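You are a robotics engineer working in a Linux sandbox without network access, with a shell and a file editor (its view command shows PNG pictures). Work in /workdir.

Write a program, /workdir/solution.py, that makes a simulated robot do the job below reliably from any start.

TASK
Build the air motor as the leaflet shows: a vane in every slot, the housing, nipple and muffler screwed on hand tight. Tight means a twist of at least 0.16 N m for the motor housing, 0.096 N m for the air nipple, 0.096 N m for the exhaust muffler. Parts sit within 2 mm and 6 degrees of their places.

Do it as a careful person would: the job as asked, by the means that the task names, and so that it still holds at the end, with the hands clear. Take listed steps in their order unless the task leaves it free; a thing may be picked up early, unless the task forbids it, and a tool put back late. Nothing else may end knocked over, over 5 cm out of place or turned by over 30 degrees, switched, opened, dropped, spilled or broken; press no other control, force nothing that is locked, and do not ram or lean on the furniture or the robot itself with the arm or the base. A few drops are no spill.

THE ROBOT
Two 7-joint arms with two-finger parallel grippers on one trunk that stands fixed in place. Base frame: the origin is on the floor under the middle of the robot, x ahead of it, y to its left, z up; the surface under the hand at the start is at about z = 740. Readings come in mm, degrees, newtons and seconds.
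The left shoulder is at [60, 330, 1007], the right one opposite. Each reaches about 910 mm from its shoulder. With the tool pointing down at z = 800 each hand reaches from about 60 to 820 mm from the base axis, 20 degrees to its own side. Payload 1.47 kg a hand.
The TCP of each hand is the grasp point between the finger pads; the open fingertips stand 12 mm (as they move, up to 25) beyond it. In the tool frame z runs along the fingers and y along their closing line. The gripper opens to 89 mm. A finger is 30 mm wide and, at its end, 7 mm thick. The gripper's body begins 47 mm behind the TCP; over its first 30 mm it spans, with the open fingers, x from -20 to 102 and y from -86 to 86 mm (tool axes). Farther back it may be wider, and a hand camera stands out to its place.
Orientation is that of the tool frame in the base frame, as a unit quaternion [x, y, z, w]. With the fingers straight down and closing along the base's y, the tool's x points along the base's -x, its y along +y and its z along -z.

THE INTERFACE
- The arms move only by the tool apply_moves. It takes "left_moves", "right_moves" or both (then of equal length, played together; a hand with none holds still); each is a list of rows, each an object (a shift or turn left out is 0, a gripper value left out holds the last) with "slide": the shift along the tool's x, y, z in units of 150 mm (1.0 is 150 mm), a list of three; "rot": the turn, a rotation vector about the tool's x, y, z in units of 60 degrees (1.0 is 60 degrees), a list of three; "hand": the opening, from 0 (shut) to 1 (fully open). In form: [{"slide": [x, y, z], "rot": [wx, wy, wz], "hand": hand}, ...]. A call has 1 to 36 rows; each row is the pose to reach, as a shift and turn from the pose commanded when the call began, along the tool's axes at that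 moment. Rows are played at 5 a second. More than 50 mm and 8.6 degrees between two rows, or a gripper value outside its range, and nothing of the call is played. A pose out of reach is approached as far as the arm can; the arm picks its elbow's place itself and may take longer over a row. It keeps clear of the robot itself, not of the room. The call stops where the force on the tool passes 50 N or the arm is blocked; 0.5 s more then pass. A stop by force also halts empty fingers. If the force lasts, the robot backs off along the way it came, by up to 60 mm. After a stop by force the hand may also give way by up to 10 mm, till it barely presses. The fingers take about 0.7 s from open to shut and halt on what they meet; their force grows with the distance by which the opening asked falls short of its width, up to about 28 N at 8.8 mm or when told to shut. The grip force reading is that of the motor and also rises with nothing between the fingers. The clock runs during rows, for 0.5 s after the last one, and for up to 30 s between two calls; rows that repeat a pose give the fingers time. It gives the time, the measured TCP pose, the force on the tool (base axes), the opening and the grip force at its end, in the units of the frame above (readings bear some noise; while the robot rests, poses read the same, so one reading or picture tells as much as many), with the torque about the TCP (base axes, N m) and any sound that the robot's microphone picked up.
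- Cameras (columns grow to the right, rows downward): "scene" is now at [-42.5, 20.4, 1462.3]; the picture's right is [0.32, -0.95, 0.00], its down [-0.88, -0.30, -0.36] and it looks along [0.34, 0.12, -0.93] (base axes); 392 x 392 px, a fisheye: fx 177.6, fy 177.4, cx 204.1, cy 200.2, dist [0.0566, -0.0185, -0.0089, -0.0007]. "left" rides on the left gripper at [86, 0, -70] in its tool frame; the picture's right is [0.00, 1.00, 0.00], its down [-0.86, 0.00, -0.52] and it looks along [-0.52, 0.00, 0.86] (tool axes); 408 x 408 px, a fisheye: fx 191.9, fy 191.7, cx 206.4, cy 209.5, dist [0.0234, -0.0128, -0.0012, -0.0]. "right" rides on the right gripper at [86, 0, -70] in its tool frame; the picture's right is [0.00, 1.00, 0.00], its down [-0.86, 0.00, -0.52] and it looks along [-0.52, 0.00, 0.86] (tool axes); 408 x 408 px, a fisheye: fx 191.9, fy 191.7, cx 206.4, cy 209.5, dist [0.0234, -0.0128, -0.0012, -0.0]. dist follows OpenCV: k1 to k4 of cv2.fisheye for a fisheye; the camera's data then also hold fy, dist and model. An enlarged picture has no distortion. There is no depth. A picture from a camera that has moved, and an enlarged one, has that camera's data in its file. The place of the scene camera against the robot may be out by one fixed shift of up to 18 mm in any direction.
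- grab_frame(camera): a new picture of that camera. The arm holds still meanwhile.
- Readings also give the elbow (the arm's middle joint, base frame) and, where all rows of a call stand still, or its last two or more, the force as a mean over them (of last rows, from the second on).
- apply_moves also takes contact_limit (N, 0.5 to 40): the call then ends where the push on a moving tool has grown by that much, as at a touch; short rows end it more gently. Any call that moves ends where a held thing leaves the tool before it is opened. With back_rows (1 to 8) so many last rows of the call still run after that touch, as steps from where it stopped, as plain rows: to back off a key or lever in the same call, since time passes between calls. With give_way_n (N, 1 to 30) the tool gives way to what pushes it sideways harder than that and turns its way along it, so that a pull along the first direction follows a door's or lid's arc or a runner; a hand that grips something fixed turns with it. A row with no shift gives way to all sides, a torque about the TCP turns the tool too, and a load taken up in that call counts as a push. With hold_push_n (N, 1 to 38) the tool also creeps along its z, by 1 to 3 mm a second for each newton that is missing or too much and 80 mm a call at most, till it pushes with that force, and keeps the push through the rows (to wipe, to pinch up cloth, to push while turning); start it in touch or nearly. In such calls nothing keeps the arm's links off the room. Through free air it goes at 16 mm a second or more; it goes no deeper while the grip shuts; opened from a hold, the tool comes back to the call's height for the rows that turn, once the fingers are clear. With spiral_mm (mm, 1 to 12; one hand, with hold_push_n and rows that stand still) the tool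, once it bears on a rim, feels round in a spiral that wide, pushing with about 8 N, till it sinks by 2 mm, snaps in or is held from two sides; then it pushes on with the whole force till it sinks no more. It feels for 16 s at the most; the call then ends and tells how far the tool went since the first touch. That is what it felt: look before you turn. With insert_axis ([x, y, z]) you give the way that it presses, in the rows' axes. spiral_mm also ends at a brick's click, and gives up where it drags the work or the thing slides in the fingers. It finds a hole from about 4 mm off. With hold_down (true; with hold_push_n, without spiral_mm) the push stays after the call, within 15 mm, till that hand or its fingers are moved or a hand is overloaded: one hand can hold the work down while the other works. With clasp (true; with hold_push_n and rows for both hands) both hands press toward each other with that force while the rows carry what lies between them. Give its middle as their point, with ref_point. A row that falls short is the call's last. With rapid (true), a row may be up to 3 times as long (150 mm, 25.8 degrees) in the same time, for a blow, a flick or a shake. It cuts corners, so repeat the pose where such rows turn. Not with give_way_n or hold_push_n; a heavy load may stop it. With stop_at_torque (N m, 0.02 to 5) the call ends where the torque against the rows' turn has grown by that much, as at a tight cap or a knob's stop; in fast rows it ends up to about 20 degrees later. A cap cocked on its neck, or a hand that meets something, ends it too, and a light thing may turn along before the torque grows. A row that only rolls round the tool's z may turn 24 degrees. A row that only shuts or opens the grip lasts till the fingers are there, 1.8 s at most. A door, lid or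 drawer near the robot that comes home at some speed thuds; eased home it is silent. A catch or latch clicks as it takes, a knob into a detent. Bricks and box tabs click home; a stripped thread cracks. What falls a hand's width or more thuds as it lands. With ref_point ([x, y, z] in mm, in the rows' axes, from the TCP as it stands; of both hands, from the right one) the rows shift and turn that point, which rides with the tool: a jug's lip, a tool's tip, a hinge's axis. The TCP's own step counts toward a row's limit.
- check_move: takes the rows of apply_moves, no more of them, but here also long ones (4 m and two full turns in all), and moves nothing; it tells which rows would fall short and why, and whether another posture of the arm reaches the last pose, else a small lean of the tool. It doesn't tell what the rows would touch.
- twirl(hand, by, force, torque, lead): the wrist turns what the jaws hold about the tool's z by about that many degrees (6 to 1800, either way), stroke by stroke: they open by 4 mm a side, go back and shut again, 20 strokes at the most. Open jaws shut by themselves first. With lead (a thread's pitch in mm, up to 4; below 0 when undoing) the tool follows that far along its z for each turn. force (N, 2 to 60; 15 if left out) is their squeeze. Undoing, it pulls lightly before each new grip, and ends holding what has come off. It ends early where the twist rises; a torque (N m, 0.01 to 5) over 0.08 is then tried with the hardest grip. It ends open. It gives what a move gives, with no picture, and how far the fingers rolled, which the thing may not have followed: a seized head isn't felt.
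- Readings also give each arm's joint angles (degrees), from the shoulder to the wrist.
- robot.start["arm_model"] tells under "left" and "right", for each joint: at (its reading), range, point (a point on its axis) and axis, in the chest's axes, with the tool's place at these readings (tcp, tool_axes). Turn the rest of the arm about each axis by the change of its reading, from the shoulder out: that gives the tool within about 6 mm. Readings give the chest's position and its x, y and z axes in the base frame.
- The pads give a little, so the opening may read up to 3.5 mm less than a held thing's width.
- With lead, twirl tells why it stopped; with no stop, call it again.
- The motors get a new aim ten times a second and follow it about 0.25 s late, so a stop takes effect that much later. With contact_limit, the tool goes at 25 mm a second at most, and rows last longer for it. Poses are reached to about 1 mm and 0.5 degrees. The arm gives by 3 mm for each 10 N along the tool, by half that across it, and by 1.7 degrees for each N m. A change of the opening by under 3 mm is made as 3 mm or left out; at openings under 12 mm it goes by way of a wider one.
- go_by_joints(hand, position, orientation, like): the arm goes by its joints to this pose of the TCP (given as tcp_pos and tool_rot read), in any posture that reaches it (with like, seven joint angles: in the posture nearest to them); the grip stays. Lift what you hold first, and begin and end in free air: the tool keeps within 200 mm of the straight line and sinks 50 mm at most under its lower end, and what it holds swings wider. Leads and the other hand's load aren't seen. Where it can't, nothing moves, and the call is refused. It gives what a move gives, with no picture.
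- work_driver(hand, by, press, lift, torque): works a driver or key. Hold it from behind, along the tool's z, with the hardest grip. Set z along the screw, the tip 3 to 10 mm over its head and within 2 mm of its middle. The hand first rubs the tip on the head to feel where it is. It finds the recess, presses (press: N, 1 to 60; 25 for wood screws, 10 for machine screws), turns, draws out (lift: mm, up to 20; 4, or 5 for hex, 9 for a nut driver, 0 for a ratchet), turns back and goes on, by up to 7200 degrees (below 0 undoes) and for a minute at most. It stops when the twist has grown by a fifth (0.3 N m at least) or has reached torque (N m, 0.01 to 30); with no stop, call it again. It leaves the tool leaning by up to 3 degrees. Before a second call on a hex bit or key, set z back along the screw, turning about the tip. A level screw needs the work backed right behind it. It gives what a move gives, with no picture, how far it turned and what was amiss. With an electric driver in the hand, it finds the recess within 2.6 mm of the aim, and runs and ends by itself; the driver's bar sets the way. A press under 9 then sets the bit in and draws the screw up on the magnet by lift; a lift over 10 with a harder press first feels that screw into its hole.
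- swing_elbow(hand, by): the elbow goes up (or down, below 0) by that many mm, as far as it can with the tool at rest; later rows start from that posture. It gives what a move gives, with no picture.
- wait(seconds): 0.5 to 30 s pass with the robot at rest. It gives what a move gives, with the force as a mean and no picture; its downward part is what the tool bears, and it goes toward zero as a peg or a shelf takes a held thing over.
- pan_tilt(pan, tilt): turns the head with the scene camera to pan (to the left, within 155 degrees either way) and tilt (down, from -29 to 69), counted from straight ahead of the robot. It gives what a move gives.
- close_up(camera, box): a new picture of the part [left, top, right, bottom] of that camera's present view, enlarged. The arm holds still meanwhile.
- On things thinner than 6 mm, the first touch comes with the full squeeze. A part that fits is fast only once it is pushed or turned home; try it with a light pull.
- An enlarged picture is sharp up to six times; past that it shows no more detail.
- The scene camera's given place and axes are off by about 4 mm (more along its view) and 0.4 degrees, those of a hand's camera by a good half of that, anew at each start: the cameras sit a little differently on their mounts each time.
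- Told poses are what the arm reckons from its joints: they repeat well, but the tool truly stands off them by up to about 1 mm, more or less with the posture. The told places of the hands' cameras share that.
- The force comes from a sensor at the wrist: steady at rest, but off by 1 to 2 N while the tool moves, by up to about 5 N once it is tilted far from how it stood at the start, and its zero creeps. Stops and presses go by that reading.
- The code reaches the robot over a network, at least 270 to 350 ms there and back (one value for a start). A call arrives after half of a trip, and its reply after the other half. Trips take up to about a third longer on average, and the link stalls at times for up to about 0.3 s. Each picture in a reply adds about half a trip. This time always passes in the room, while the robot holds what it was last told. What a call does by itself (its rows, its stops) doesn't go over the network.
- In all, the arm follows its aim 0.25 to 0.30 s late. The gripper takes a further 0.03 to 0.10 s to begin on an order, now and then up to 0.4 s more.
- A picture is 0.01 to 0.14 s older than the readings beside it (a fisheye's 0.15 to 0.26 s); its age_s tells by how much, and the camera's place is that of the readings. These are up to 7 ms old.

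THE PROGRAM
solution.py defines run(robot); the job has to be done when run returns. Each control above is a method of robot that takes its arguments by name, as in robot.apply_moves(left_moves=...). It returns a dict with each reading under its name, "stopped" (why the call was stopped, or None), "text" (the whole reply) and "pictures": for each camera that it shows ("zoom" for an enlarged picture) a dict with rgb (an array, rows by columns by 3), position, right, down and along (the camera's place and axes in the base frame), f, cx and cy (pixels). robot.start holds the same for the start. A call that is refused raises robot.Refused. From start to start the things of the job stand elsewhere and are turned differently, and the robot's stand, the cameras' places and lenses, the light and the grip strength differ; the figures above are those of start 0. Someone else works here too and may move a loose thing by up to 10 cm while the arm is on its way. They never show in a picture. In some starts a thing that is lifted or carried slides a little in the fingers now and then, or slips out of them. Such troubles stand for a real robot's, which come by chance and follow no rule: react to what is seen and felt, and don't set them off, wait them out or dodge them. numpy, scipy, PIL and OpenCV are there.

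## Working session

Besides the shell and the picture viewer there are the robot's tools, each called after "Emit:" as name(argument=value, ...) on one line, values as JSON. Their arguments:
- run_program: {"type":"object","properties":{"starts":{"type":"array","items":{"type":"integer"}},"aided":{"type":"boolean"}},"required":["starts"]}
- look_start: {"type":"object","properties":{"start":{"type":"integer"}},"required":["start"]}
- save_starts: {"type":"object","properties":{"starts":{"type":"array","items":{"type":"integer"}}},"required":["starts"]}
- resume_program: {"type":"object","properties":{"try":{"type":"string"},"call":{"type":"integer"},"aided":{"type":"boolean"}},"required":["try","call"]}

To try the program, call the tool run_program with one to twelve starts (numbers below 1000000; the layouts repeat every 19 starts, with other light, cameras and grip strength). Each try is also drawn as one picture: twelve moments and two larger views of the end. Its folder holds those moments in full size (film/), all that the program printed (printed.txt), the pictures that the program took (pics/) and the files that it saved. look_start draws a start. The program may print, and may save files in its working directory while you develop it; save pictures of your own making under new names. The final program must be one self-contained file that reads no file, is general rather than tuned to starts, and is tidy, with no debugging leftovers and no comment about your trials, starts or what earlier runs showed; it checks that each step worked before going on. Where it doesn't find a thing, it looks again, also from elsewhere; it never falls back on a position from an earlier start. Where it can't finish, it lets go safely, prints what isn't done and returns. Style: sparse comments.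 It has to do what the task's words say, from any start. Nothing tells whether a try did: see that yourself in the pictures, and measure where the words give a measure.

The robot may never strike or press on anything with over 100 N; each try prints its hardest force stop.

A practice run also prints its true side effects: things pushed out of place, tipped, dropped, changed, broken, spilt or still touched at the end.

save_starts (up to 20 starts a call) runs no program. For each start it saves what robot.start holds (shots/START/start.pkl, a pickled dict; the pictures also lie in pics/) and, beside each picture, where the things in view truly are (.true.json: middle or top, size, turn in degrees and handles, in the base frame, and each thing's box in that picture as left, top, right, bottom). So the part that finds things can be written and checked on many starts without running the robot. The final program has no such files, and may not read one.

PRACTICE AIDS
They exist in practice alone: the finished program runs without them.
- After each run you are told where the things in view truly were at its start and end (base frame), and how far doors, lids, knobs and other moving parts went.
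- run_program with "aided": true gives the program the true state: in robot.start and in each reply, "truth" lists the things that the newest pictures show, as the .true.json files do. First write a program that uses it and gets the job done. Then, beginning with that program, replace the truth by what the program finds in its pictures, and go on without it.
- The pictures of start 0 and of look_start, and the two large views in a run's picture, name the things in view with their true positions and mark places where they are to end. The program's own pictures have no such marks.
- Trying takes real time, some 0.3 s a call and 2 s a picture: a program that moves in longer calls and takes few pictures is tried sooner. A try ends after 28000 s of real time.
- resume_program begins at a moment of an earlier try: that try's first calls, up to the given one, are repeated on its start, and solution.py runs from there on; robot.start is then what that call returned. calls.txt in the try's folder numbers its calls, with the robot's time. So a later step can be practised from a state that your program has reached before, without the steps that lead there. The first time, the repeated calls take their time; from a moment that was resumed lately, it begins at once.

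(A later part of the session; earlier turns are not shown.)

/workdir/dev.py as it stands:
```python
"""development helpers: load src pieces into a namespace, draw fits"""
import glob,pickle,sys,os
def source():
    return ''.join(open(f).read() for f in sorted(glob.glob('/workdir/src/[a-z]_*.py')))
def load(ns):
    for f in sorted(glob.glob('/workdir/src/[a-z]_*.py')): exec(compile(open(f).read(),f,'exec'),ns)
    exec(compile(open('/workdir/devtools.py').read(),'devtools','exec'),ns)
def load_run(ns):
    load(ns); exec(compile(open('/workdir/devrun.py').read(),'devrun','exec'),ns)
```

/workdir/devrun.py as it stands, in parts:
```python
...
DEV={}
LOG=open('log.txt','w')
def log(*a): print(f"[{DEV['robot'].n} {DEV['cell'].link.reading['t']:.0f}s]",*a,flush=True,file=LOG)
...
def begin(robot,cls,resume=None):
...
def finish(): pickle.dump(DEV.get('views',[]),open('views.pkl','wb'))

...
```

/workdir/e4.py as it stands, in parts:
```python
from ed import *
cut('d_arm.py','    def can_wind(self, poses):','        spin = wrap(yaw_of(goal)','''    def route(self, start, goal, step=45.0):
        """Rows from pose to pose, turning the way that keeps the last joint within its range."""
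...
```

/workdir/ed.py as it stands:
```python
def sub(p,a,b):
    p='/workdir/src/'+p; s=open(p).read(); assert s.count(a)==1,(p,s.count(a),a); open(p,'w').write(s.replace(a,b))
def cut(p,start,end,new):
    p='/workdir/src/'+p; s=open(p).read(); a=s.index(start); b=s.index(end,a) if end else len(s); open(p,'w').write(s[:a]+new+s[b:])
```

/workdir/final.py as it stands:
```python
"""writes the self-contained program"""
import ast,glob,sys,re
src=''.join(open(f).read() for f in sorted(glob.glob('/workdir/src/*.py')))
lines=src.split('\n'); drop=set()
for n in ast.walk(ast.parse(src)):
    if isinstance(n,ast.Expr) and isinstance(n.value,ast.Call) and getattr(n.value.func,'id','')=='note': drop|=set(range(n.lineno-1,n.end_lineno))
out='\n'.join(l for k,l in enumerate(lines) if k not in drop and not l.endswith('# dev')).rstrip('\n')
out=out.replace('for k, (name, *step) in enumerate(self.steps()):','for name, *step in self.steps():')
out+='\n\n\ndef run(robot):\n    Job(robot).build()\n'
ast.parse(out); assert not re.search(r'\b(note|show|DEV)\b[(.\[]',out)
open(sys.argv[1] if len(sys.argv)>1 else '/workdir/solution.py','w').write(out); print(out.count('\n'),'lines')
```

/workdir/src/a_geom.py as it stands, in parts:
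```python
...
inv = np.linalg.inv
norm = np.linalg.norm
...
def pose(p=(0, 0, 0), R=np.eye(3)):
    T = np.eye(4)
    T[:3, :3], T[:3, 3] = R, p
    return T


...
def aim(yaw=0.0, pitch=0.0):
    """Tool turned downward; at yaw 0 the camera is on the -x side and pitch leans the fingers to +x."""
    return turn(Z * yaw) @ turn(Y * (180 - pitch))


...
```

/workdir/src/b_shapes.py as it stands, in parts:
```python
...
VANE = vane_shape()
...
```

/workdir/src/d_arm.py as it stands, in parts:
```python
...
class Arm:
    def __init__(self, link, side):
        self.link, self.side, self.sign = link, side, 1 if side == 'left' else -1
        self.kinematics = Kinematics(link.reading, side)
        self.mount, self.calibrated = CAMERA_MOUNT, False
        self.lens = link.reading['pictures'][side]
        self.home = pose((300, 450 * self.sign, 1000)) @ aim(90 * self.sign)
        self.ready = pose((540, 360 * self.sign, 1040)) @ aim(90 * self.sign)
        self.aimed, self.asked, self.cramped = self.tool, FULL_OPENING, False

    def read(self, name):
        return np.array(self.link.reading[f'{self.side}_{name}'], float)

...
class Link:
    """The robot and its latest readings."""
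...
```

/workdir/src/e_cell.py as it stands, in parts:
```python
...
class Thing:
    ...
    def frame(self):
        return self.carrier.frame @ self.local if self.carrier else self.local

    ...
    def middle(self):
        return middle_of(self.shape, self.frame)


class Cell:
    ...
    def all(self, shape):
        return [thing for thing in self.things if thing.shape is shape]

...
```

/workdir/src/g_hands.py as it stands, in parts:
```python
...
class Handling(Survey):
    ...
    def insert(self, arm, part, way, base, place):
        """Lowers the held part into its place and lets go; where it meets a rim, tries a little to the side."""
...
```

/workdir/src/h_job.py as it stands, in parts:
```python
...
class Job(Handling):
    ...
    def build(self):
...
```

```bash
cd /workdir && python3 - <<'E'
from ed import *
sub('d_arm.py',"pose((540, 360 * self.sign, 1040))","pose((540, 560 * self.sign, 1040))")
E
python3 lint.py; cat > solution.py <<'E'
import sys; sys.path.insert(0,'/workdir')
import dev; dev.load_run(globals())
def run(robot):
    c=begin(robot,Job,'045_start84/state304.pkl')
    DEV['cap']=4000
    try: c.build()
    except Exception: traceback.print_exc(file=LOG); print('CRASH')
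    print('steps',DEV.get('done'),'troubles',DEV.get('troubles',0))
    finish()
E
ls runs | tail -22; grep -n "" runs/045_start84/log.txt | sed -n '/\[304 /,/\[316 /p' | cut -c1-170 | head -30; ls runs/049*/ runs/048*/ runs/047*/ | head -40
```

```text
undefined note in transit
undefined show in transit
undefined note in see
undefined note in see_held
undefined note in inspect
undefined note in pick_out
undefined note in candidates
undefined note in find_again
undefined note in seize
undefined note in feel_top
undefined note in descend
undefined note in pick
undefined show in pick
undefined note in lower
undefined note in align
undefined note in drag
undefined note in height_of
undefined note in press
undefined note in screw
undefined note in tighten
undefined note in persist
undefined DEV in build
undefined note in build
unused globals ['Job']
unused methods ['build']
unknown attrs []
long lines [] lines 1956
045_start83
045_start84
045_start85
045_start86
045_start87
045_start88
045_start89
045_start95
046_start84
047_start84
048_start84
049_start79
050_start100
050_start90
050_start91
050_start92
050_start93
050_start94
050_start96
050_start97
050_start98
050_start99
163:[304 667s] see vane 0.95 [506.80 29.01 773.54] h-179.4 z(-0.2,0.1) d [-14.21  -0.08   7.5 ] r [-0.1 -0.2 -1.2]
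164:[304 667s] SEAT vane 7.5 7.6
165:[304 667s] ===== 7 vane 4 [  98.   16. -135.   47.] [ -18.   66.   87. -103.]
166:[304 667s] STATE 
167:[304 667s] plan vane left [419.79 257.50 796.03] h-0.1 z(0.0,-0.0) [544.18 30.22 835.29] h1.8 z(0.0,0.0)
168:[308 680s] see vane 0.86 [409.93 256.90 743.91] h-0.0 z(0.1,0.0) d [ -0.86 -18.62   3.92] r [-0.   0.1  0.1]
169:[310 684s] down off [0.24 0.2  0.25] [0.3 0.1 0. ] F [-0.3 -0.6 -1.3] 
170:[311 686s] grip off [0.24 0.1  0.35] [ 0.   0.  -0.1] F [ 0.1 -0.5 -1.4] 2.9 
171:[313 687s] REACH left hand out of reach, approached as far as the arm can: row 10 (row 10: joint 6, 7 at its end (1 is at the shoulder); short by 12.0 mm and 0.0 degr
172:[313 690s] SHORT left [544.86 30.19 888.56] h1.7 z(0.1,0.0) [518.00 77.90 921.60] h1.3 z(0.5,0.1) [  58.5   68.4  -85.    64.2 -111.6  -94.6  175.7]
173:[314 690s] REACH left hand out of reach, approached as far as the arm can: row 1 (row 1: joint 6, 7 at its end (1 is at the shoulder); short by 18.0 mm and 0.0 degree
174:[315 691s] REACH left hand out of reach, approached as far as the arm can: row 1
175:[318 696s] REACH left hand out of reach, approached as far as the arm can: row 10 (row 10: joint 6, 7 at its end (1 is at the shoulder); short by 16.0 mm and 0.0 degr
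176:[318 700s] SHORT left [544.86 30.19 888.56] h1.7 z(0.1,0.0) [513.70 82.40 931.90] h1.3 z(0.2,0.0) [  59.3   67.   -85.3   65.7 -112.8  -95.   174.8]
177:[319 700s] REACH left hand out of reach, approached as far as the arm can: row 1 (row 1: joint 6, 7 at its end (1 is at the shoulder); short by 12.0 mm and 0.0 degree
178:[320 702s] REACH left hand out of reach, approached as far as the arm can: row 1
179:[322 707s] TROUBLE the left arm fell short of its aim
180:[325 710s] REACH left hand out of reach, approached as far as the arm can: row 10 (row 10: joint 6, 7 at its end (1 is at the shoulder); short by 16.0 mm and 0.0 degr
181:[325 714s] SHORT left [544.86 30.19 888.56] h1.7 z(0.1,0.0) [514.90 83.50 930.40] h1.5 z(0.3,0.0) [  58.9   66.1  -83.6   65.5 -114.3  -93.9  175.3]
182:[326 714s] REACH left hand out of reach, approached as far as the arm can: row 1 (row 1: joint 6, 7 at its end (1 is at the shoulder); short by 13.0 mm and 0.0 degree
183:[327 716s] REACH left hand out of reach, approached as far as the arm can: row 1
184:[330 721s] REACH left hand out of reach, approached as far as the arm can: row 10 (row 10: joint 6, 7 at its end (1 is at the shoulder); short by 16.0 mm and 0.0 degr
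185:[330 725s] SHORT left [544.86 30.19 888.56] h1.7 z(0.1,0.0) [515.40 85.00 930.60] h1.5 z(0.5,0.1) [  59.    66.   -83.6   65.8 -114.6  -93.7  175.2]
186:[331 725s] REACH left hand out of reach, approached as far as the arm can: row 1 (row 1: joint 6, 7 at its end (1 is at the shoulder); short by 12.0 mm and 0.0 degree
187:[332 727s] REACH left hand out of reach, approached as far as the arm can: row 1
188:[334 732s] TROUBLE the left arm fell short of its aim
189:[337 735s] REACH left hand out of reach, approached as far as the arm can: row 10 (row 10: joint 6, 7 at its end (1 is at the shoulder); short by 16.0 mm and 0.0 degr
190:[337 738s] SHORT left [544.86 30.19 888.56] h1.7 z(0.1,0.0) [515.20 83.70 930.00] h1.6 z(0.3,0.1) [  58.9   66.   -83.3   65.5 -114.7  -93.7  175.5]
191:[338 738s] REACH left hand out of reach, approached as far as the arm can: row 1 (row 1: joint 6, 7 at its end (1 is at the shoulder); short by 13.0 mm and 0.0 degree
192:[339 740s] REACH left hand out of reach, approached as far as the arm can: row 1
runs/047_start84/:
calls.txt
film
film.png
log.txt
printed.txt
solution.py

runs/048_start84/:
calls.txt
film
film.png
log.txt
printed.txt
solution.py

runs/049_start79/:
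calls.txt
film
film.png
log.txt
o109.jpg
o110.jpg
o111.jpg
o112.jpg
o113.jpg
o114.jpg
o115.jpg
o126.jpg
o127.jpg
o128.jpg
o132.jpg
o139.jpg
o146.jpg
o147.jpg
o148.jpg
o149.jpg
o150.jpg
o151.jpg
o162.jpg
```

```bash
cd /workdir && cat runs/048_start84/solution.py; cat runs/048_start84/log.txt | cut -c1-200 | head -20
```

```text
import sys; sys.path.insert(0,'/workdir')
import dev; dev.load_run(globals())
def run(robot):
    cell=begin(robot,Job,'045_start84/state304.pkl')
    arm=cell.arms[0]; arm.aimed=arm.tool; arm.asked=0
    log(show(arm.tool),arm.read('joint angles'),arm.flipped)
    ask=Link.ask
    def loud(s,name,**a):
        try: return ask(s,name,**a)
        except Trouble as t: log('REFUSED',t); raise
    Link.ask=loud
    arm.withdraw()
    log(show(arm.tool),arm.read('joint angles'),arm.flipped,arm.opening)
    cell.transit(arm,pose((544.86,30.19,888.56))@aim(-178.3))
    log(show(arm.tool),arm.read('joint angles'),arm.flipped,arm.opening)
[304 690s] [518.00 77.90 921.60] h1.3 z(0.3,0.1) [  58.5   68.4  -85.    64.2 -111.6  -94.6  175.7] True
[305 690s] REACH left hand out of reach, approached as far as the arm can: row 1 (row 1: joint 6, 7 at its end (1 is at the shoulder); short by 18.0 mm and 0.0 degrees)
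[306 691s] REACH left hand out of reach, approached as far as the arm can: row 1
[308 699s] posture [  68.1   33.4 -121.4  125.7 -150.2  -20.   114.8] [  67.2   34.9 -122.3  126.6 -143.9  -20.6  108.3] [395.55 666.56 1042.17] h-8.9 z(19.3,43.0) [395.70 666.30 1042.80] h-8.9 z(19.3
[309 700s] posture [  68.1   33.4 -121.4  125.7 -150.2   20.   114.8] [  70.    31.9 -122.8  126.  -149.5   20.7  112.5] [431.33 752.60 1192.21] h-26.2 z(22.9,52.3) [431.20 752.70 1192.20] h-26.3 z(23
[310 702s] posture [  68.1   33.4 -121.4  125.7 -105.2   20.    69.8] [  67.    34.3 -120.9  125.5 -106.    18.9   71.4] [422.55 755.39 1188.43] h-9.5 z(9.7,56.5) [422.60 755.60 1188.20] h-9.9 z(10.0,
[311 704s] posture [  68.1   33.4 -121.4  125.7  -60.2   20.    24.8] [  67.8   33.7 -121.4  125.8  -59.8   19.3   24.4] [418.21 754.74 1179.48] h1.9 z(3.2,55.5) [418.60 754.90 1179.50] h1.6 z(3.4,55.
[312 706s] posture [  68.1   33.4 -121.4  125.7  -15.2   20.   -20.2] [  67.7   33.7 -121.   125.7  -14.5   20.   -20.4] [420.85 751.03 1170.62] h1.5 z(7.1,49.9) [421.10 751.00 1170.00] h1.6 z(7.1,49.
[313 708s] posture [  68.1   33.4 -121.4  125.7   29.8   20.   -65.2] [  68.1   33.5 -121.2  125.9   29.8   19.7  -65. ] [428.93 746.44 1167.03] h-8.9 z(19.3,43.0) [428.90 746.10 1166.30] h-8.9 z(19.3
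[314 711s] posture [  68.1   33.4 -121.4  125.7   29.8   75.3  -65.2] [  67.7   33.9 -121.3  125.7   30.4   75.6  -65.6] [362.35 589.74 998.35] h1.1 z(0.6,-0.3) [361.80 589.60 998.90] h1.1 z(0.8,-0.3)
[315 711s] REFUSED the robot refused: it found no way there; nothing moved
[315 711s] posture [ -26.62  -42.4    -0.01  147.11   -0.01   75.29 -116.61] [  67.7   33.9 -121.3  125.7   30.4   75.6  -65.6] [300.00 450.00 1000.00] h-90.0 z(0.0,0.0) [361.80 589.60 998.90] h1.1 z(
[315 711s] [361.80 589.60 998.90] h1.1 z(0.8,-0.3) [  67.7   33.9 -121.3  125.7   30.4   75.6  -65.6] False 2.9
[317 717s] [545.00 30.50 889.30] h1.6 z(-0.1,-0.0) [ 88.1  64.2 -86.8  94.5  64.5  85.3  -2.9] False 2.9
```

```bash
cd /workdir && cat > solution.py <<'E'
import sys; sys.path.insert(0,'/workdir')
import dev; dev.load_run(globals())
def run(robot):
    c=begin(robot,Job,'045_start84/state304.pkl')
    DEV['cap']=1000
    for a in c.arms: a.aimed=a.tool
    arm=c.arms[0]; arm.asked=0
    vane=min(c.all(VANE),key=lambda v:norm(v.middle[:2]-(410,257)))
    vane.carrier=arm; vane.local=inv(pose((419.79,257.5,796.03))@aim(179.9))@(vane.source[0].frame@vane.source[1])
    ask=Link.ask
    def loud(s,name,**a):
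        try: return ask(s,name,**a)
        except Trouble as t: log('REFUSED',t); raise
    Link.ask=loud
    try: c.build()
    except Exception: traceback.print_exc(file=LOG); print('CRASH')
    print('steps',DEV.get('done'),'troubles',DEV.get('troubles',0))
    finish()
E
```

```text
(no output)
```

Emit:
resume_program(try="045_start84", call=313)

```text
start 84: the program ran to its end; ended at 1001 s after 163 calls; force stops 0; side effects: none; picture: runs/051_start84/film.png
truly, at the start (base frame, mm): motor bearing middle [530.0, -183.0, 768.0], turned -90.0 degrees; motor bearing middle [530.0, -239.0, 768.0], turned -90.0 degrees; cylinder liner middle [400.0, 82.0, 758.0], turned 161.0 degrees; slotted rotor middle [463.0, -401.0, 780.0], turned -23.0 degrees; rotor vane middle [410.0, 365.0, 762.0], turned 0.0 degrees; rotor vane middle [410.0, 329.0, 762.0], turned 0.0 degrees; rotor vane middle [410.0, 293.0, 762.0], turned 0.0 degrees; rotor vane middle [410.0, 257.0, 762.0], turned 0.0 degrees; rotor vane middle [410.0, 221.0, 762.0], turned 0.0 degrees; rotor vane middle [410.0, 185.0, 762.0], turned 0.0 degrees; end plate middle [524.0, 392.0, 747.0], turned -101.0 degrees; motor housing middle [357.0, -31.0, 774.0], turned -127.0 degrees; air nipple middle [358.0, -123.0, 748.0], turned -52.0 degrees; exhaust muffler middle [414.0, -228.0, 748.0], turned -55.0 degrees; fuse leaflet middle [726.0, -190.0, 873.0], turned 90.0 degrees; motor manifold middle [520.0, 30.0, 777.0], turned -90.0 degrees
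truly, at the end (base frame, mm): motor bearing middle [530.0, -239.0, 768.0], turned -90.0 degrees; cylinder liner middle [520.0, 30.0, 792.0], turned -90.0 degrees; rotor vane middle [534.0, 29.0, 792.0], turned -180.0 degrees; rotor vane middle [527.0, 42.0, 792.0], turned 62.0 degrees; rotor vane middle [513.0, 42.0, 792.0], turned -60.0 degrees; end plate middle [521.0, 30.0, 817.0], turned -90.0 degrees; motor housing middle [357.0, -31.0, 774.0], turned -127.0 degrees; air nipple middle [358.0, -123.0, 748.0], turned -52.0 degrees; exhaust muffler middle [414.0, -228.0, 748.0], turned -55.0 degrees; fuse leaflet middle [726.0, -190.0, 873.0], turned 90.0 degrees; motor manifold middle [520.0, 30.0, 777.0], turned -90.0 degrees; filter lid middle [395.0, 700.0, 754.0], turned -90.0 degrees; filter element middle [395.0, 780.0, 751.0], turned -90.0 degrees
CRASH
steps 11 troubles 2
```

```bash
cd /workdir && grep -vE " (see|align|held|slid|lower|down|STATE)" runs/051_start84/log.txt | cut -c1-190 | head -50
```

```text
[304 690s] ===== 7 vane 4 [ 58.  68. -85. 176.] [-120.   83.  135.  -59.]
[305 690s] REACH left hand out of reach, approached as far as the arm can: row 2 (row 2: joint 6, 7 at its end (1 is at the shoulder); short by 26.0 mm and 1.0 degrees)
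[305 692s] SHORT left [544.68 30.19 888.19] h1.8 z(0.0,0.0) [518.10 77.00 922.00] h1.3 z(0.5,0.1) [  58.5   68.4  -85.1   63.9 -111.5  -94.6  175.8]
[305 692s] TROUBLE the left arm is cramped
[316 712s] REACH left hand out of reach, approached as far as the arm can: row 1
[330 744s] confirm vane 0.86 [334.44 239.61 740.54] h-146.6 z(-0.1,0.3) d [-0.83 -4.15  0.54] r [   0.1   -0.4 -146.6]
[341 767s] plan vane left [341.30 244.31 792.14] h31.8 z(-0.0,-0.0) [544.18 30.22 835.29] h1.8 z(0.0,0.0)
[348 791s] grip off [0.19 0.25 0.06] [ 0.1 -0.2  0.1] F [-0.2 -0.9 -2. ] 2.9 
[364 813s] SEAT vane 7.83 7.6
[364 813s] ===== 8 vane 5 [-101.  -39.  120.    8.] [-120.   83.  135.  -59.]
[364 813s] plan vane left [419.70 221.50 796.03] h-0.1 z(0.0,-0.0) [531.53 50.77 839.47] h60.0 z(0.0,0.2)
[371 828s] grip off [-0.14 -0.17  0.27] [ 0.   0.  -0.2] F [ 0.  -0.9 -1.9] 2.9 
[394 857s] SEAT vane 9.22 7.6
[394 857s] ===== 9 vane 6 [-93. -43. 110.  63.] [-120.   83.  135.  -59.]
[394 857s] plan vane right [401.61 185.54 796.03] h179.9 z(0.0,-0.0) [508.20 50.41 839.62] h120.2 z(-0.1,0.3)
[401 877s] grip off [-0.02 -0.14  0.47] [ 0.1  0.  -0.1] F [0.  0.2 0.5] 2.9 
[417 900s] SEAT vane 8.47 7.6
[417 900s] ===== 10 end plate [ -30.  -42.    3. -118.] [-10.  52.  72. -50.]
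[417 900s] plan end plate left [524.91 391.91 771.73] h63.6 z(-0.0,-0.0) [520.15 29.09 841.87] h74.9 z(-0.1,0.3)
[424 920s] grip off [0.15 0.45 0.47] [-0.1 -0.1  0.2] F [-0.3 -0.7 -2. ] 0.0 
[424 920s] TROUBLE the fingers missed the end plate
[430 930s] confirm end plate 0.95 [450.18 428.64 738.82] h81.1 z(-0.1,-0.3) d [-0.54  2.91 -1.18] r [ 0.1 -0.3 81.1]
[441 948s] plan end plate left [449.94 427.84 771.73] h-113.4 z(0.0,0.0) [520.15 29.09 841.87] h-105.1 z(-0.1,0.3)
[448 964s] grip off [0.05 0.02 0.3 ] [ 0.2  0.1 -0. ] F [-0.4 -0.9 -2.1] 34.0 
[452 972s] hole 1.0 0.34 0.31
[455 976s] hole 0.5 0.33 0.31
[461 986s] SEAT end plate 70.57 70.0
[461 986s] ===== 11 second bearing [-14.  32.  55. -52.] [-124.   80.  135.  -62.]
[461 986s] plan bearing right [529.81 -238.28 793.00] h-0.1 z(-0.0,0.0) [520.68 29.79 849.93] h-0.0 z(-0.1,0.2)
Traceback (most recent call last):
  File "solution.py", line 15, in run
    try: c.build()
         ~~~~~~~^^
  File "/workdir/src/h_job.py", line 279, in build
    self.persist(*step)
    ~~~~~~~~~~~~^^^^^^^
  File "/workdir/src/h_job.py", line 244, in persist
    return step(*arguments)
  File "/workdir/src/h_job.py", line 104, in mount
    self.fetch(part, goals)
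    ~~~~~~~~~~^^^^^^^^^^^^^
  File "/workdir/src/g_hands.py", line 254, in fetch
    return self.pick(part, plan)
           ~~~~~~~~~^^^^^^^^^^^^
  File "/workdir/src/g_hands.py", line 82, in pick
    self.seize(part, plan.arm, plan.grasp)
    ~~~~~~~~~~^^^^^^^^^^^^^^^^^^^^^^^^^^^^
  File "/workdir/src/g_hands.py", line 36, in seize
    tool, rise = self.feel_top(arm, part, tool), 27
                 ~~~~~~~~~~~~~^^^^^^^^^^^^^^^^^
```

```bash
cd /workdir && python3 final.py && cp solution.py old/final_052.py && rm -rf old/src_k && cp -r src old/src_k && python3 -c "import ast;ast.parse(open('solution.py').read())"
```

```text
1934 lines
```

Emit:
run_program(starts=[101,102,103,104,105,106,107,108,109,110])

```text
start 101: the program ran to its end; ended at 93 s after 50 calls; force stops 0; side effects: none; picture: runs/052_start101/film.png
truly, at the start (base frame, mm): motor bearing middle [580.0, -183.0, 768.0], turned -90.0 degrees; motor bearing middle [580.0, -239.0, 768.0], turned -90.0 degrees; cylinder liner middle [376.0, 255.0, 758.0], turned 8.0 degrees; slotted rotor middle [493.0, -354.0, 780.0], turned 168.0 degrees; rotor vane middle [460.0, 365.0, 762.0], turned 0.0 degrees; rotor vane middle [460.0, 329.0, 762.0], turned 0.0 degrees; rotor vane middle [460.0, 293.0, 762.0], turned 0.0 degrees; rotor vane middle [460.0, 257.0, 762.0], turned 0.0 degrees; rotor vane middle [460.0, 221.0, 762.0], turned 0.0 degrees; rotor vane middle [460.0, 185.0, 762.0], turned 0.0 degrees; end plate middle [608.0, 179.0, 747.0], turned 160.0 degrees; motor housing middle [443.0, 43.0, 774.0], turned 91.0 degrees; air nipple middle [485.0, -38.0, 748.0], turned -92.0 degrees; exhaust muffler middle [490.0, -262.0, 748.0], turned -165.0 degrees; motor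 manifold middle [570.0, 30.0, 777.0], turned -90.0 degrees; motor leaflet middle [815.0, 274.0, 873.0], turned -106.0 degrees
truly, at the end (base frame, mm): motor bearing middle [580.0, -183.0, 768.0], turned -90.0 degrees; motor bearing middle [580.0, -239.0, 768.0], turned -90.0 degrees; cylinder liner middle [376.0, 255.0, 758.0], turned 8.0 degrees; slotted rotor middle [493.0, -354.0, 780.0], turned 168.0 degrees; rotor vane middle [460.0, 365.0, 762.0], turned 0.0 degrees; rotor vane middle [460.0, 329.0, 762.0], turned 0.0 degrees; end plate middle [608.0, 179.0, 747.0], turned 160.0 degrees; motor housing middle [443.0, 43.0, 774.0], turned 91.0 degrees; air nipple middle [485.0, -38.0, 748.0], turned -92.0 degrees; exhaust muffler middle [490.0, -262.0, 748.0], turned -165.0 degrees; filter lid middle [445.0, 700.0, 754.0], turned -90.0 degrees; oil dipstick middle [585.0, 682.0, 785.0], turned -90.0 degrees; acorn nut middle [515.0, 735.0, 750.0], turned -90.0 degrees; filter element middle [445.0, 780.0, 751.0], turned -90.0 degrees
Not done: first bearing and all after it (the manifold is out of reach).

start 102: the program ran to its end; ended at 1163 s after 638 calls; force stops 0; side effects: none; picture: runs/052_start102/film.png
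truly, at the start (base frame, mm): motor bearing middle [630.0, -83.0, 768.0], turned -90.0 degrees; motor bearing middle [630.0, -139.0, 768.0], turned -90.0 degrees; cylinder liner middle [484.0, 209.0, 758.0], turned 22.0 degrees; slotted rotor middle [520.0, -127.0, 780.0], turned -143.0 degrees; rotor vane middle [510.0, 465.0, 762.0], turned 0.0 degrees; rotor vane middle [510.0, 429.0, 762.0], turned 0.0 degrees; rotor vane middle [510.0, 393.0, 762.0], turned 0.0 degrees; rotor vane middle [510.0, 357.0, 762.0], turned 0.0 degrees; rotor vane middle [510.0, 321.0, 762.0], turned 0.0 degrees; rotor vane middle [510.0, 285.0, 762.0], turned 0.0 degrees; end plate middle [607.0, 387.0, 747.0], turned 147.0 degrees; motor housing middle [520.0, -19.0, 774.0], turned -11.0 degrees; air nipple middle [520.0, 54.0, 748.0], turned -61.0 degrees; exhaust muffler middle [424.0, 110.0, 748.0], turned -148.0 degrees; motor manifold middle [620.0, 130.0, 777.0], turned -90.0 degrees
truly, at the end (base frame, mm): motor bearing middle [619.0, 131.0, 770.0], turned -90.0 degrees; motor bearing middle [619.0, 131.0, 820.0], turned -1.0 degrees; cylinder liner middle [618.0, 131.0, 792.0], turned -92.0 degrees; slotted rotor middle [619.0, 131.0, 806.0], turned 44.0 degrees; end plate middle [619.0, 130.0, 817.0], turned -91.0 degrees; motor housing middle [619.0, 130.0, 797.0], turned -11.0 degrees; air nipple middle [620.0, 196.0, 775.0], turned 29.0 degrees; exhaust muffler middle [618.0, 64.0, 774.0], turned 119.0 degrees
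The air motor is built.

start 103: the program ran to its end; ended at 1536 s after 601 calls; force stops 0; side effects: none; picture: runs/052_start103/film.png
truly, at the start (base frame, mm): motor bearing middle [530.0, -183.0, 768.0], turned -90.0 degrees; motor bearing middle [530.0, -239.0, 768.0], turned -90.0 degrees; cylinder liner middle [400.0, 82.0, 758.0], turned 161.0 degrees; slotted rotor middle [463.0, -401.0, 780.0], turned -23.0 degrees; rotor vane middle [410.0, 365.0, 762.0], turned 0.0 degrees; rotor vane middle [410.0, 329.0, 762.0], turned 0.0 degrees; rotor vane middle [410.0, 293.0, 762.0], turned 0.0 degrees; rotor vane middle [410.0, 257.0, 762.0], turned 0.0 degrees; rotor vane middle [410.0, 221.0, 762.0], turned 0.0 degrees; rotor vane middle [410.0, 185.0, 762.0], turned 0.0 degrees; end plate middle [524.0, 392.0, 747.0], turned -101.0 degrees; motor housing middle [357.0, -31.0, 774.0], turned -127.0 degrees; air nipple middle [358.0, -123.0, 748.0], turned -52.0 degrees; exhaust muffler middle [414.0, -228.0, 748.0], turned -55.0 degrees; motor manifold middle [520.0, 30.0, 777.0], turned -90.0 degrees; fuse leaflet middle [726.0, -190.0, 873.0], turned 90.0 degrees
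truly, at the end (base frame, mm): motor bearing middle [520.0, 30.0, 770.0], turned -91.0 degrees; motor bearing middle [520.0, 30.0, 820.0], turned 45.0 degrees; cylinder liner middle [519.0, 30.0, 792.0], turned -92.0 degrees; slotted rotor middle [520.0, 30.0, 806.0], turned -46.0 degrees; rotor vane middle [509.0, 19.0, 792.0], turned -135.0 degrees; rotor vane middle [530.0, 40.0, 792.0], turned 45.0 degrees; rotor vane middle [523.0, 15.0, 792.0], turned -76.0 degrees; rotor vane middle [534.0, 26.0, 792.0], turned -15.0 degrees; end plate middle [520.0, 30.0, 817.0], turned -91.0 degrees; motor housing middle [520.0, 30.0, 797.0], turned 63.0 degrees; air nipple middle [629.0, 144.0, 748.0], turned 175.0 degrees; exhaust muffler middle [414.0, -228.0, 748.0], turned -55.0 degrees; filter lid middle [395.0, 700.0, 754.0], turned -90.0 degrees; oil dipstick middle [535.0, 682.0, 785.0], turned -90.0 degrees; acorn nut middle [465.0, 735.0, 750.0], turned -90.0 degrees; filter element middle [395.0, 780.0, 751.0], turned -90.0 degrees
Not done: putting on the nipple and all after it (no hand can get at the nipple).

start 104: the program ran to its end; ended at 1312 s after 713 calls; force stops 0; side effects: none; picture: runs/052_start104/film.png
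truly, at the start (base frame, mm): motor bearing middle [630.0, -283.0, 768.0], turned -90.0 degrees; motor bearing middle [630.0, -339.0, 768.0], turned -90.0 degrees; cylinder liner middle [443.0, -133.0, 758.0], turned 24.0 degrees; slotted rotor middle [528.0, -15.0, 780.0], turned -84.0 degrees; rotor vane middle [510.0, 265.0, 762.0], turned 0.0 degrees; rotor vane middle [510.0, 229.0, 762.0], turned 0.0 degrees; rotor vane middle [510.0, 193.0, 762.0], turned 0.0 degrees; rotor vane middle [510.0, 157.0, 762.0], turned 0.0 degrees; rotor vane middle [510.0, 121.0, 762.0], turned 0.0 degrees; rotor vane middle [510.0, 85.0, 762.0], turned 0.0 degrees; end plate middle [585.0, 191.0, 747.0], turned -4.0 degrees; motor housing middle [492.0, -434.0, 774.0], turned -136.0 degrees; air nipple middle [538.0, -305.0, 748.0], turned -164.0 degrees; exhaust muffler middle [680.0, -346.0, 748.0], turned -125.0 degrees; fuse leaflet middle [826.0, -290.0, 873.0], turned 90.0 degrees; motor manifold middle [620.0, -70.0, 777.0], turned -90.0 degrees
truly, at the end (base frame, mm): motor bearing middle [621.0, -70.0, 770.0], turned 98.0 degrees; motor bearing middle [621.0, -70.0, 820.0], turned -146.0 degrees; cylinder liner middle [621.0, -70.0, 792.0], turned -90.0 degrees; slotted rotor middle [620.0, -70.0, 806.0], turned -178.0 degrees; end plate middle [621.0, -70.0, 817.0], turned -90.0 degrees; motor housing middle [621.0, -70.0, 797.0], turned 65.0 degrees; air nipple middle [621.0, -4.0, 775.0], turned 60.0 degrees; exhaust muffler middle [620.0, -136.0, 774.0], turned 120.0 degrees; filter lid middle [495.0, 600.0, 754.0], turned -90.0 degrees; filter element middle [495.0, 680.0, 751.0], turned -90.0 degrees; acorn nut middle [565.0, 635.0, 750.0], turned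 -90.0 degrees; oil dipstick middle [635.0, 582.0, 785.0], turned -90.0 degrees; acorn nut middle [565.0, 685.0, 750.0], turned -90.0 degrees
The air motor is built.

start 105: the program ran to its end; ended at 1160 s after 656 calls; force stops 0; side effects: none; picture: runs/052_start105/film.png
truly, at the start (base frame, mm): motor bearing middle [680.0, -83.0, 768.0], turned -90.0 degrees; motor bearing middle [680.0, -139.0, 768.0], turned -90.0 degrees; cylinder liner middle [572.0, 70.0, 758.0], turned 46.0 degrees; slotted rotor middle [624.0, -232.0, 778.0], turned 22.0 degrees; rotor vane middle [560.0, 465.0, 762.0], turned 0.0 degrees; rotor vane middle [560.0, 429.0, 762.0], turned 0.0 degrees; rotor vane middle [560.0, 393.0, 762.0], turned 0.0 degrees; rotor vane middle [560.0, 357.0, 762.0], turned 0.0 degrees; rotor vane middle [560.0, 321.0, 762.0], turned 0.0 degrees; rotor vane middle [560.0, 285.0, 762.0], turned 0.0 degrees; end plate middle [483.0, 190.0, 747.0], turned -170.0 degrees; motor housing middle [492.0, -141.0, 774.0], turned -80.0 degrees; air nipple middle [603.0, -123.0, 748.0], turned -63.0 degrees; exhaust muffler middle [581.0, -35.0, 748.0], turned -51.0 degrees; motor manifold middle [670.0, 130.0, 777.0], turned -90.0 degrees
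truly, at the end (base frame, mm): motor bearing middle [670.0, 129.0, 770.0], turned -1.0 degrees; motor bearing middle [670.0, 129.0, 820.0], turned 137.0 degrees; cylinder liner middle [669.0, 129.0, 792.0], turned -90.0 degrees; slotted rotor middle [670.0, 129.0, 806.0], turned 60.0 degrees; end plate middle [669.0, 129.0, 817.0], turned -90.0 degrees; motor housing middle [670.0, 130.0, 797.0], turned -67.0 degrees; air nipple middle [669.0, 196.0, 775.0], turned 33.0 degrees; exhaust muffler middle [670.0, 64.0, 774.0], turned 121.0 degrees
The air motor is built.

start 106: the program ran to its end; ended at 1167 s after 644 calls; force stops 0; side effects: none; picture: runs/052_start106/film.png
truly, at the start (base frame, mm): motor bearing middle [580.0, -133.0, 768.0], turned -90.0 degrees; motor bearing middle [580.0, -189.0, 768.0], turned -90.0 degrees; cylinder liner middle [373.0, 310.0, 758.0], turned -142.0 degrees; slotted rotor middle [464.0, -292.0, 780.0], turned 69.0 degrees; rotor vane middle [460.0, 415.0, 762.0], turned 0.0 degrees; rotor vane middle [460.0, 379.0, 762.0], turned 0.0 degrees; rotor vane middle [460.0, 343.0, 762.0], turned 0.0 degrees; rotor vane middle [460.0, 307.0, 762.0], turned 0.0 degrees; rotor vane middle [460.0, 271.0, 762.0], turned 0.0 degrees; rotor vane middle [460.0, 235.0, 762.0], turned 0.0 degrees; end plate middle [631.0, 251.0, 747.0], turned 96.0 degrees; motor housing middle [409.0, 80.0, 774.0], turned -23.0 degrees; air nipple middle [499.0, 30.0, 748.0], turned -95.0 degrees; exhaust muffler middle [415.0, -99.0, 748.0], turned 32.0 degrees; motor manifold middle [570.0, 80.0, 777.0], turned -90.0 degrees; fuse leaflet middle [776.0, -140.0, 873.0], turned 90.0 degrees
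truly, at the end (base frame, mm): motor bearing middle [570.0, 79.0, 770.0], turned -94.0 degrees; motor bearing middle [570.0, 79.0, 820.0], turned -105.0 degrees; cylinder liner middle [570.0, 80.0, 792.0], turned -90.0 degrees; slotted rotor middle [570.0, 79.0, 806.0], turned 164.0 degrees; rotor vane middle [555.0, 75.0, 792.0], turned -165.0 degrees; rotor vane middle [566.0, 65.0, 792.0], turned -105.0 degrees; end plate middle [570.0, 80.0, 817.0], turned -90.0 degrees; motor housing middle [570.0, 79.0, 797.0], turned -24.0 degrees; air nipple middle [570.0, 145.0, 775.0], turned 33.0 degrees; exhaust muffler middle [570.0, 13.0, 774.0], turned 163.0 degrees; filter lid middle [445.0, 750.0, 754.0], turned -90.0 degrees; oil dipstick middle [585.0, 732.0, 785.0], turned -90.0 degrees
The air motor is built.

start 107: the program ran to its end; ended at 1370 s after 718 calls; force stops 0; side effects: none; picture: runs/052_start107/film.png
truly, at the start (base frame, mm): motor bearing middle [530.0, -233.0, 768.0], turned -90.0 degrees; motor bearing middle [530.0, -289.0, 768.0], turned -90.0 degrees; cylinder liner middle [424.0, 29.0, 758.0], turned 91.0 degrees; slotted rotor middle [414.0, -119.0, 780.0], turned 90.0 degrees; rotor vane middle [410.0, 315.0, 762.0], turned 0.0 degrees; rotor vane middle [410.0, 279.0, 762.0], turned 0.0 degrees; rotor vane middle [410.0, 243.0, 762.0], turned 0.0 degrees; rotor vane middle [410.0, 207.0, 762.0], turned 0.0 degrees; rotor vane middle [410.0, 171.0, 762.0], turned 0.0 degrees; rotor vane middle [410.0, 135.0, 762.0], turned 0.0 degrees; end plate middle [382.0, 384.0, 747.0], turned 131.0 degrees; motor housing middle [349.0, -372.0, 774.0], turned 118.0 degrees; air nipple middle [435.0, -459.0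, 748.0], turned -67.0 degrees; exhaust muffler middle [377.0, -272.0, 748.0], turned 89.0 degrees; motor manifold middle [520.0, -20.0, 777.0], turned -90.0 degrees; fuse leaflet middle [726.0, -240.0, 873.0], turned 90.0 degrees
truly, at the end (base frame, mm): motor bearing middle [520.0, -20.0, 770.0], turned 93.0 degrees; motor bearing middle [520.0, -20.0, 820.0], turned 0.0 degrees; cylinder liner middle [520.0, -20.0, 792.0], turned -90.0 degrees; slotted rotor middle [520.0, -20.0, 806.0], turned -150.0 degrees; end plate middle [520.0, -20.0, 817.0], turned -90.0 degrees; motor housing middle [520.0, -21.0, 797.0], turned -116.0 degrees; air nipple middle [520.0, 45.0, 775.0], turned 134.0 degrees; exhaust muffler middle [520.0, -87.0, 774.0], turned 120.0 degrees; filter lid middle [395.0, 650.0, 754.0], turned -90.0 degrees; oil dipstick middle [535.0, 632.0, 785.0], turned -90.0 degrees; acorn nut middle [465.0, 685.0, 750.0], turned -90.0 degrees; filter element middle [395.0, 730.0, 751.0], turned -90.0 degrees; acorn nut middle [465.0, 735.0, 750.0], turned -90.0 degrees
The air motor is built.

start 108: the program ran to its end; ended at 1217 s after 676 calls; force stops 0; side effects: none; picture: runs/052_start108/film.png
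truly, at the start (base frame, mm): motor bearing middle [630.0, -183.0, 768.0], turned -90.0 degrees; motor bearing middle [630.0, -239.0, 768.0], turned -90.0 degrees; cylinder liner middle [627.0, 205.0, 758.0], turned -91.0 degrees; slotted rotor middle [485.0, -112.0, 780.0], turned 2.0 degrees; rotor vane middle [510.0, 365.0, 762.0], turned 0.0 degrees; rotor vane middle [510.0, 329.0, 762.0], turned 0.0 degrees; rotor vane middle [510.0, 293.0, 762.0], turned 0.0 degrees; rotor vane middle [510.0, 257.0, 762.0], turned 0.0 degrees; rotor vane middle [510.0, 221.0, 762.0], turned 0.0 degrees; rotor vane middle [510.0, 185.0, 762.0], turned 0.0 degrees; end plate middle [615.0, 395.0, 747.0], turned 74.0 degrees; motor housing middle [493.0, 73.0, 774.0], turned -140.0 degrees; air nipple middle [537.0, -193.0, 748.0], turned -162.0 degrees; exhaust muffler middle [653.0, -420.0, 748.0], turned 143.0 degrees; motor manifold middle [620.0, 30.0, 777.0], turned -90.0 degrees; fuse leaflet middle [826.0, -190.0, 873.0], turned 90.0 degrees
truly, at the end (base frame, mm): motor bearing middle [600.0, 28.0, 770.0], turned -89.0 degrees; motor bearing middle [600.0, 28.0, 820.0], turned -123.0 degrees; cylinder liner middle [600.0, 28.0, 792.0], turned -91.0 degrees; slotted rotor middle [600.0, 28.0, 806.0], turned -120.0 degrees; end plate middle [600.0, 28.0, 817.0], turned -90.0 degrees; motor housing middle [600.0, 28.0, 797.0], turned -129.0 degrees; air nipple middle [600.0, 94.0, 775.0], turned 31.0 degrees; exhaust muffler middle [600.0, -38.0, 774.0], turned 105.0 degrees; filter lid middle [495.0, 700.0, 754.0], turned -90.0 degrees
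The air motor is built.

start 109: the program ran to its end; ended at 1635 s after 792 calls; force stops 0; side effects: none; picture: runs/052_start109/film.png
truly, at the start (base frame, mm): motor bearing middle [530.0, -133.0, 768.0], turned -90.0 degrees; motor bearing middle [530.0, -189.0, 768.0], turned -90.0 degrees; cylinder liner middle [330.0, 344.0, 758.0], turned -21.0 degrees; slotted rotor middle [476.0, -66.0, 780.0], turned -107.0 degrees; rotor vane middle [410.0, 415.0, 762.0], turned 0.0 degrees; rotor vane middle [410.0, 379.0, 762.0], turned 0.0 degrees; rotor vane middle [410.0, 343.0, 762.0], turned 0.0 degrees; rotor vane middle [410.0, 307.0, 762.0], turned 0.0 degrees; rotor vane middle [410.0, 271.0, 762.0], turned 0.0 degrees; rotor vane middle [410.0, 235.0, 762.0], turned 0.0 degrees; end plate middle [359.0, 481.0, 747.0], turned 91.0 degrees; motor housing middle [382.0, 32.0, 774.0], turned 170.0 degrees; air nipple middle [381.0, -139.0, 748.0], turned 6.0 degrees; exhaust muffler middle [390.0, -73.0, 748.0], turned 122.0 degrees; motor manifold middle [520.0, 80.0, 777.0], turned -90.0 degrees; fuse leaflet middle [726.0, -140.0, 873.0], turned 90.0 degrees
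truly, at the end (base frame, mm): motor bearing middle [520.0, 79.0, 770.0], turned 157.0 degrees; motor bearing middle [520.0, 79.0, 820.0], turned 29.0 degrees; cylinder liner middle [520.0, 79.0, 792.0], turned -89.0 degrees; slotted rotor middle [520.0, 79.0, 806.0], turned -59.0 degrees; end plate middle [520.0, 79.0, 817.0], turned -89.0 degrees; motor housing middle [519.0, 79.0, 797.0], turned -9.0 degrees; air nipple middle [519.0, 145.0, 775.0], turned 65.0 degrees; exhaust muffler middle [519.0, 13.0, 774.0], turned 106.0 degrees; filter lid middle [395.0, 750.0, 754.0], turned -90.0 degrees; oil dipstick middle [535.0, 732.0, 785.0], turned -90.0 degrees; motor leaflet middle [712.0, 372.0, 873.0], turned -82.0 degrees; acorn nut middle [465.0, 785.0, 750.0], turned -90.0 degrees
The air motor is built.

start 110: the program ran to its end; ended at 1352 s after 726 calls; force stops 0; side effects: none; picture: runs/052_start110/film.png
truly, at the start (base frame, mm): motor bearing middle [630.0, -133.0, 768.0], turned -90.0 degrees; motor bearing middle [630.0, -189.0, 768.0], turned -90.0 degrees; cylinder liner middle [569.0, 508.0, 758.0], turned -2.0 degrees; slotted rotor middle [499.0, -6.0, 780.0], turned -41.0 degrees; rotor vane middle [510.0, 415.0, 762.0], turned 0.0 degrees; rotor vane middle [510.0, 379.0, 762.0], turned 0.0 degrees; rotor vane middle [510.0, 343.0, 762.0], turned 0.0 degrees; rotor vane middle [510.0, 307.0, 762.0], turned 0.0 degrees; rotor vane middle [510.0, 271.0, 762.0], turned 0.0 degrees; rotor vane middle [510.0, 235.0, 762.0], turned 0.0 degrees; end plate middle [450.0, 128.0, 747.0], turned -140.0 degrees; motor housing middle [505.0, -270.0, 774.0], turned -179.0 degrees; air nipple middle [566.0, -318.0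, 748.0], turned 4.0 degrees; exhaust muffler middle [699.0, -145.0, 748.0], turned -3.0 degrees; motor manifold middle [620.0, 80.0, 777.0], turned -90.0 degrees; motor leaflet middle [870.0, 320.0, 873.0], turned -92.0 degrees
truly, at the end (base frame, mm): motor bearing middle [620.0, 80.0, 770.0], turned -51.0 degrees; motor bearing middle [619.0, 80.0, 820.0], turned 29.0 degrees; cylinder liner middle [620.0, 80.0, 792.0], turned -90.0 degrees; slotted rotor middle [620.0, 80.0, 806.0], turned 120.0 degrees; rotor vane middle [619.0, 95.0, 792.0], turned 90.0 degrees; rotor vane middle [607.0, 73.0, 792.0], turned -150.0 degrees; rotor vane middle [619.0, 66.0, 792.0], turned -90.0 degrees; end plate middle [619.0, 80.0, 817.0], turned -91.0 degrees; motor housing middle [620.0, 80.0, 797.0], turned -177.0 degrees; air nipple middle [620.0, 146.0, 775.0], turned 60.0 degrees; exhaust muffler middle [620.0, 14.0, 774.0], turned 105.0 degrees; filter lid middle [495.0, 750.0, 754.0], turned -90.0 degrees
The air motor is built.
```

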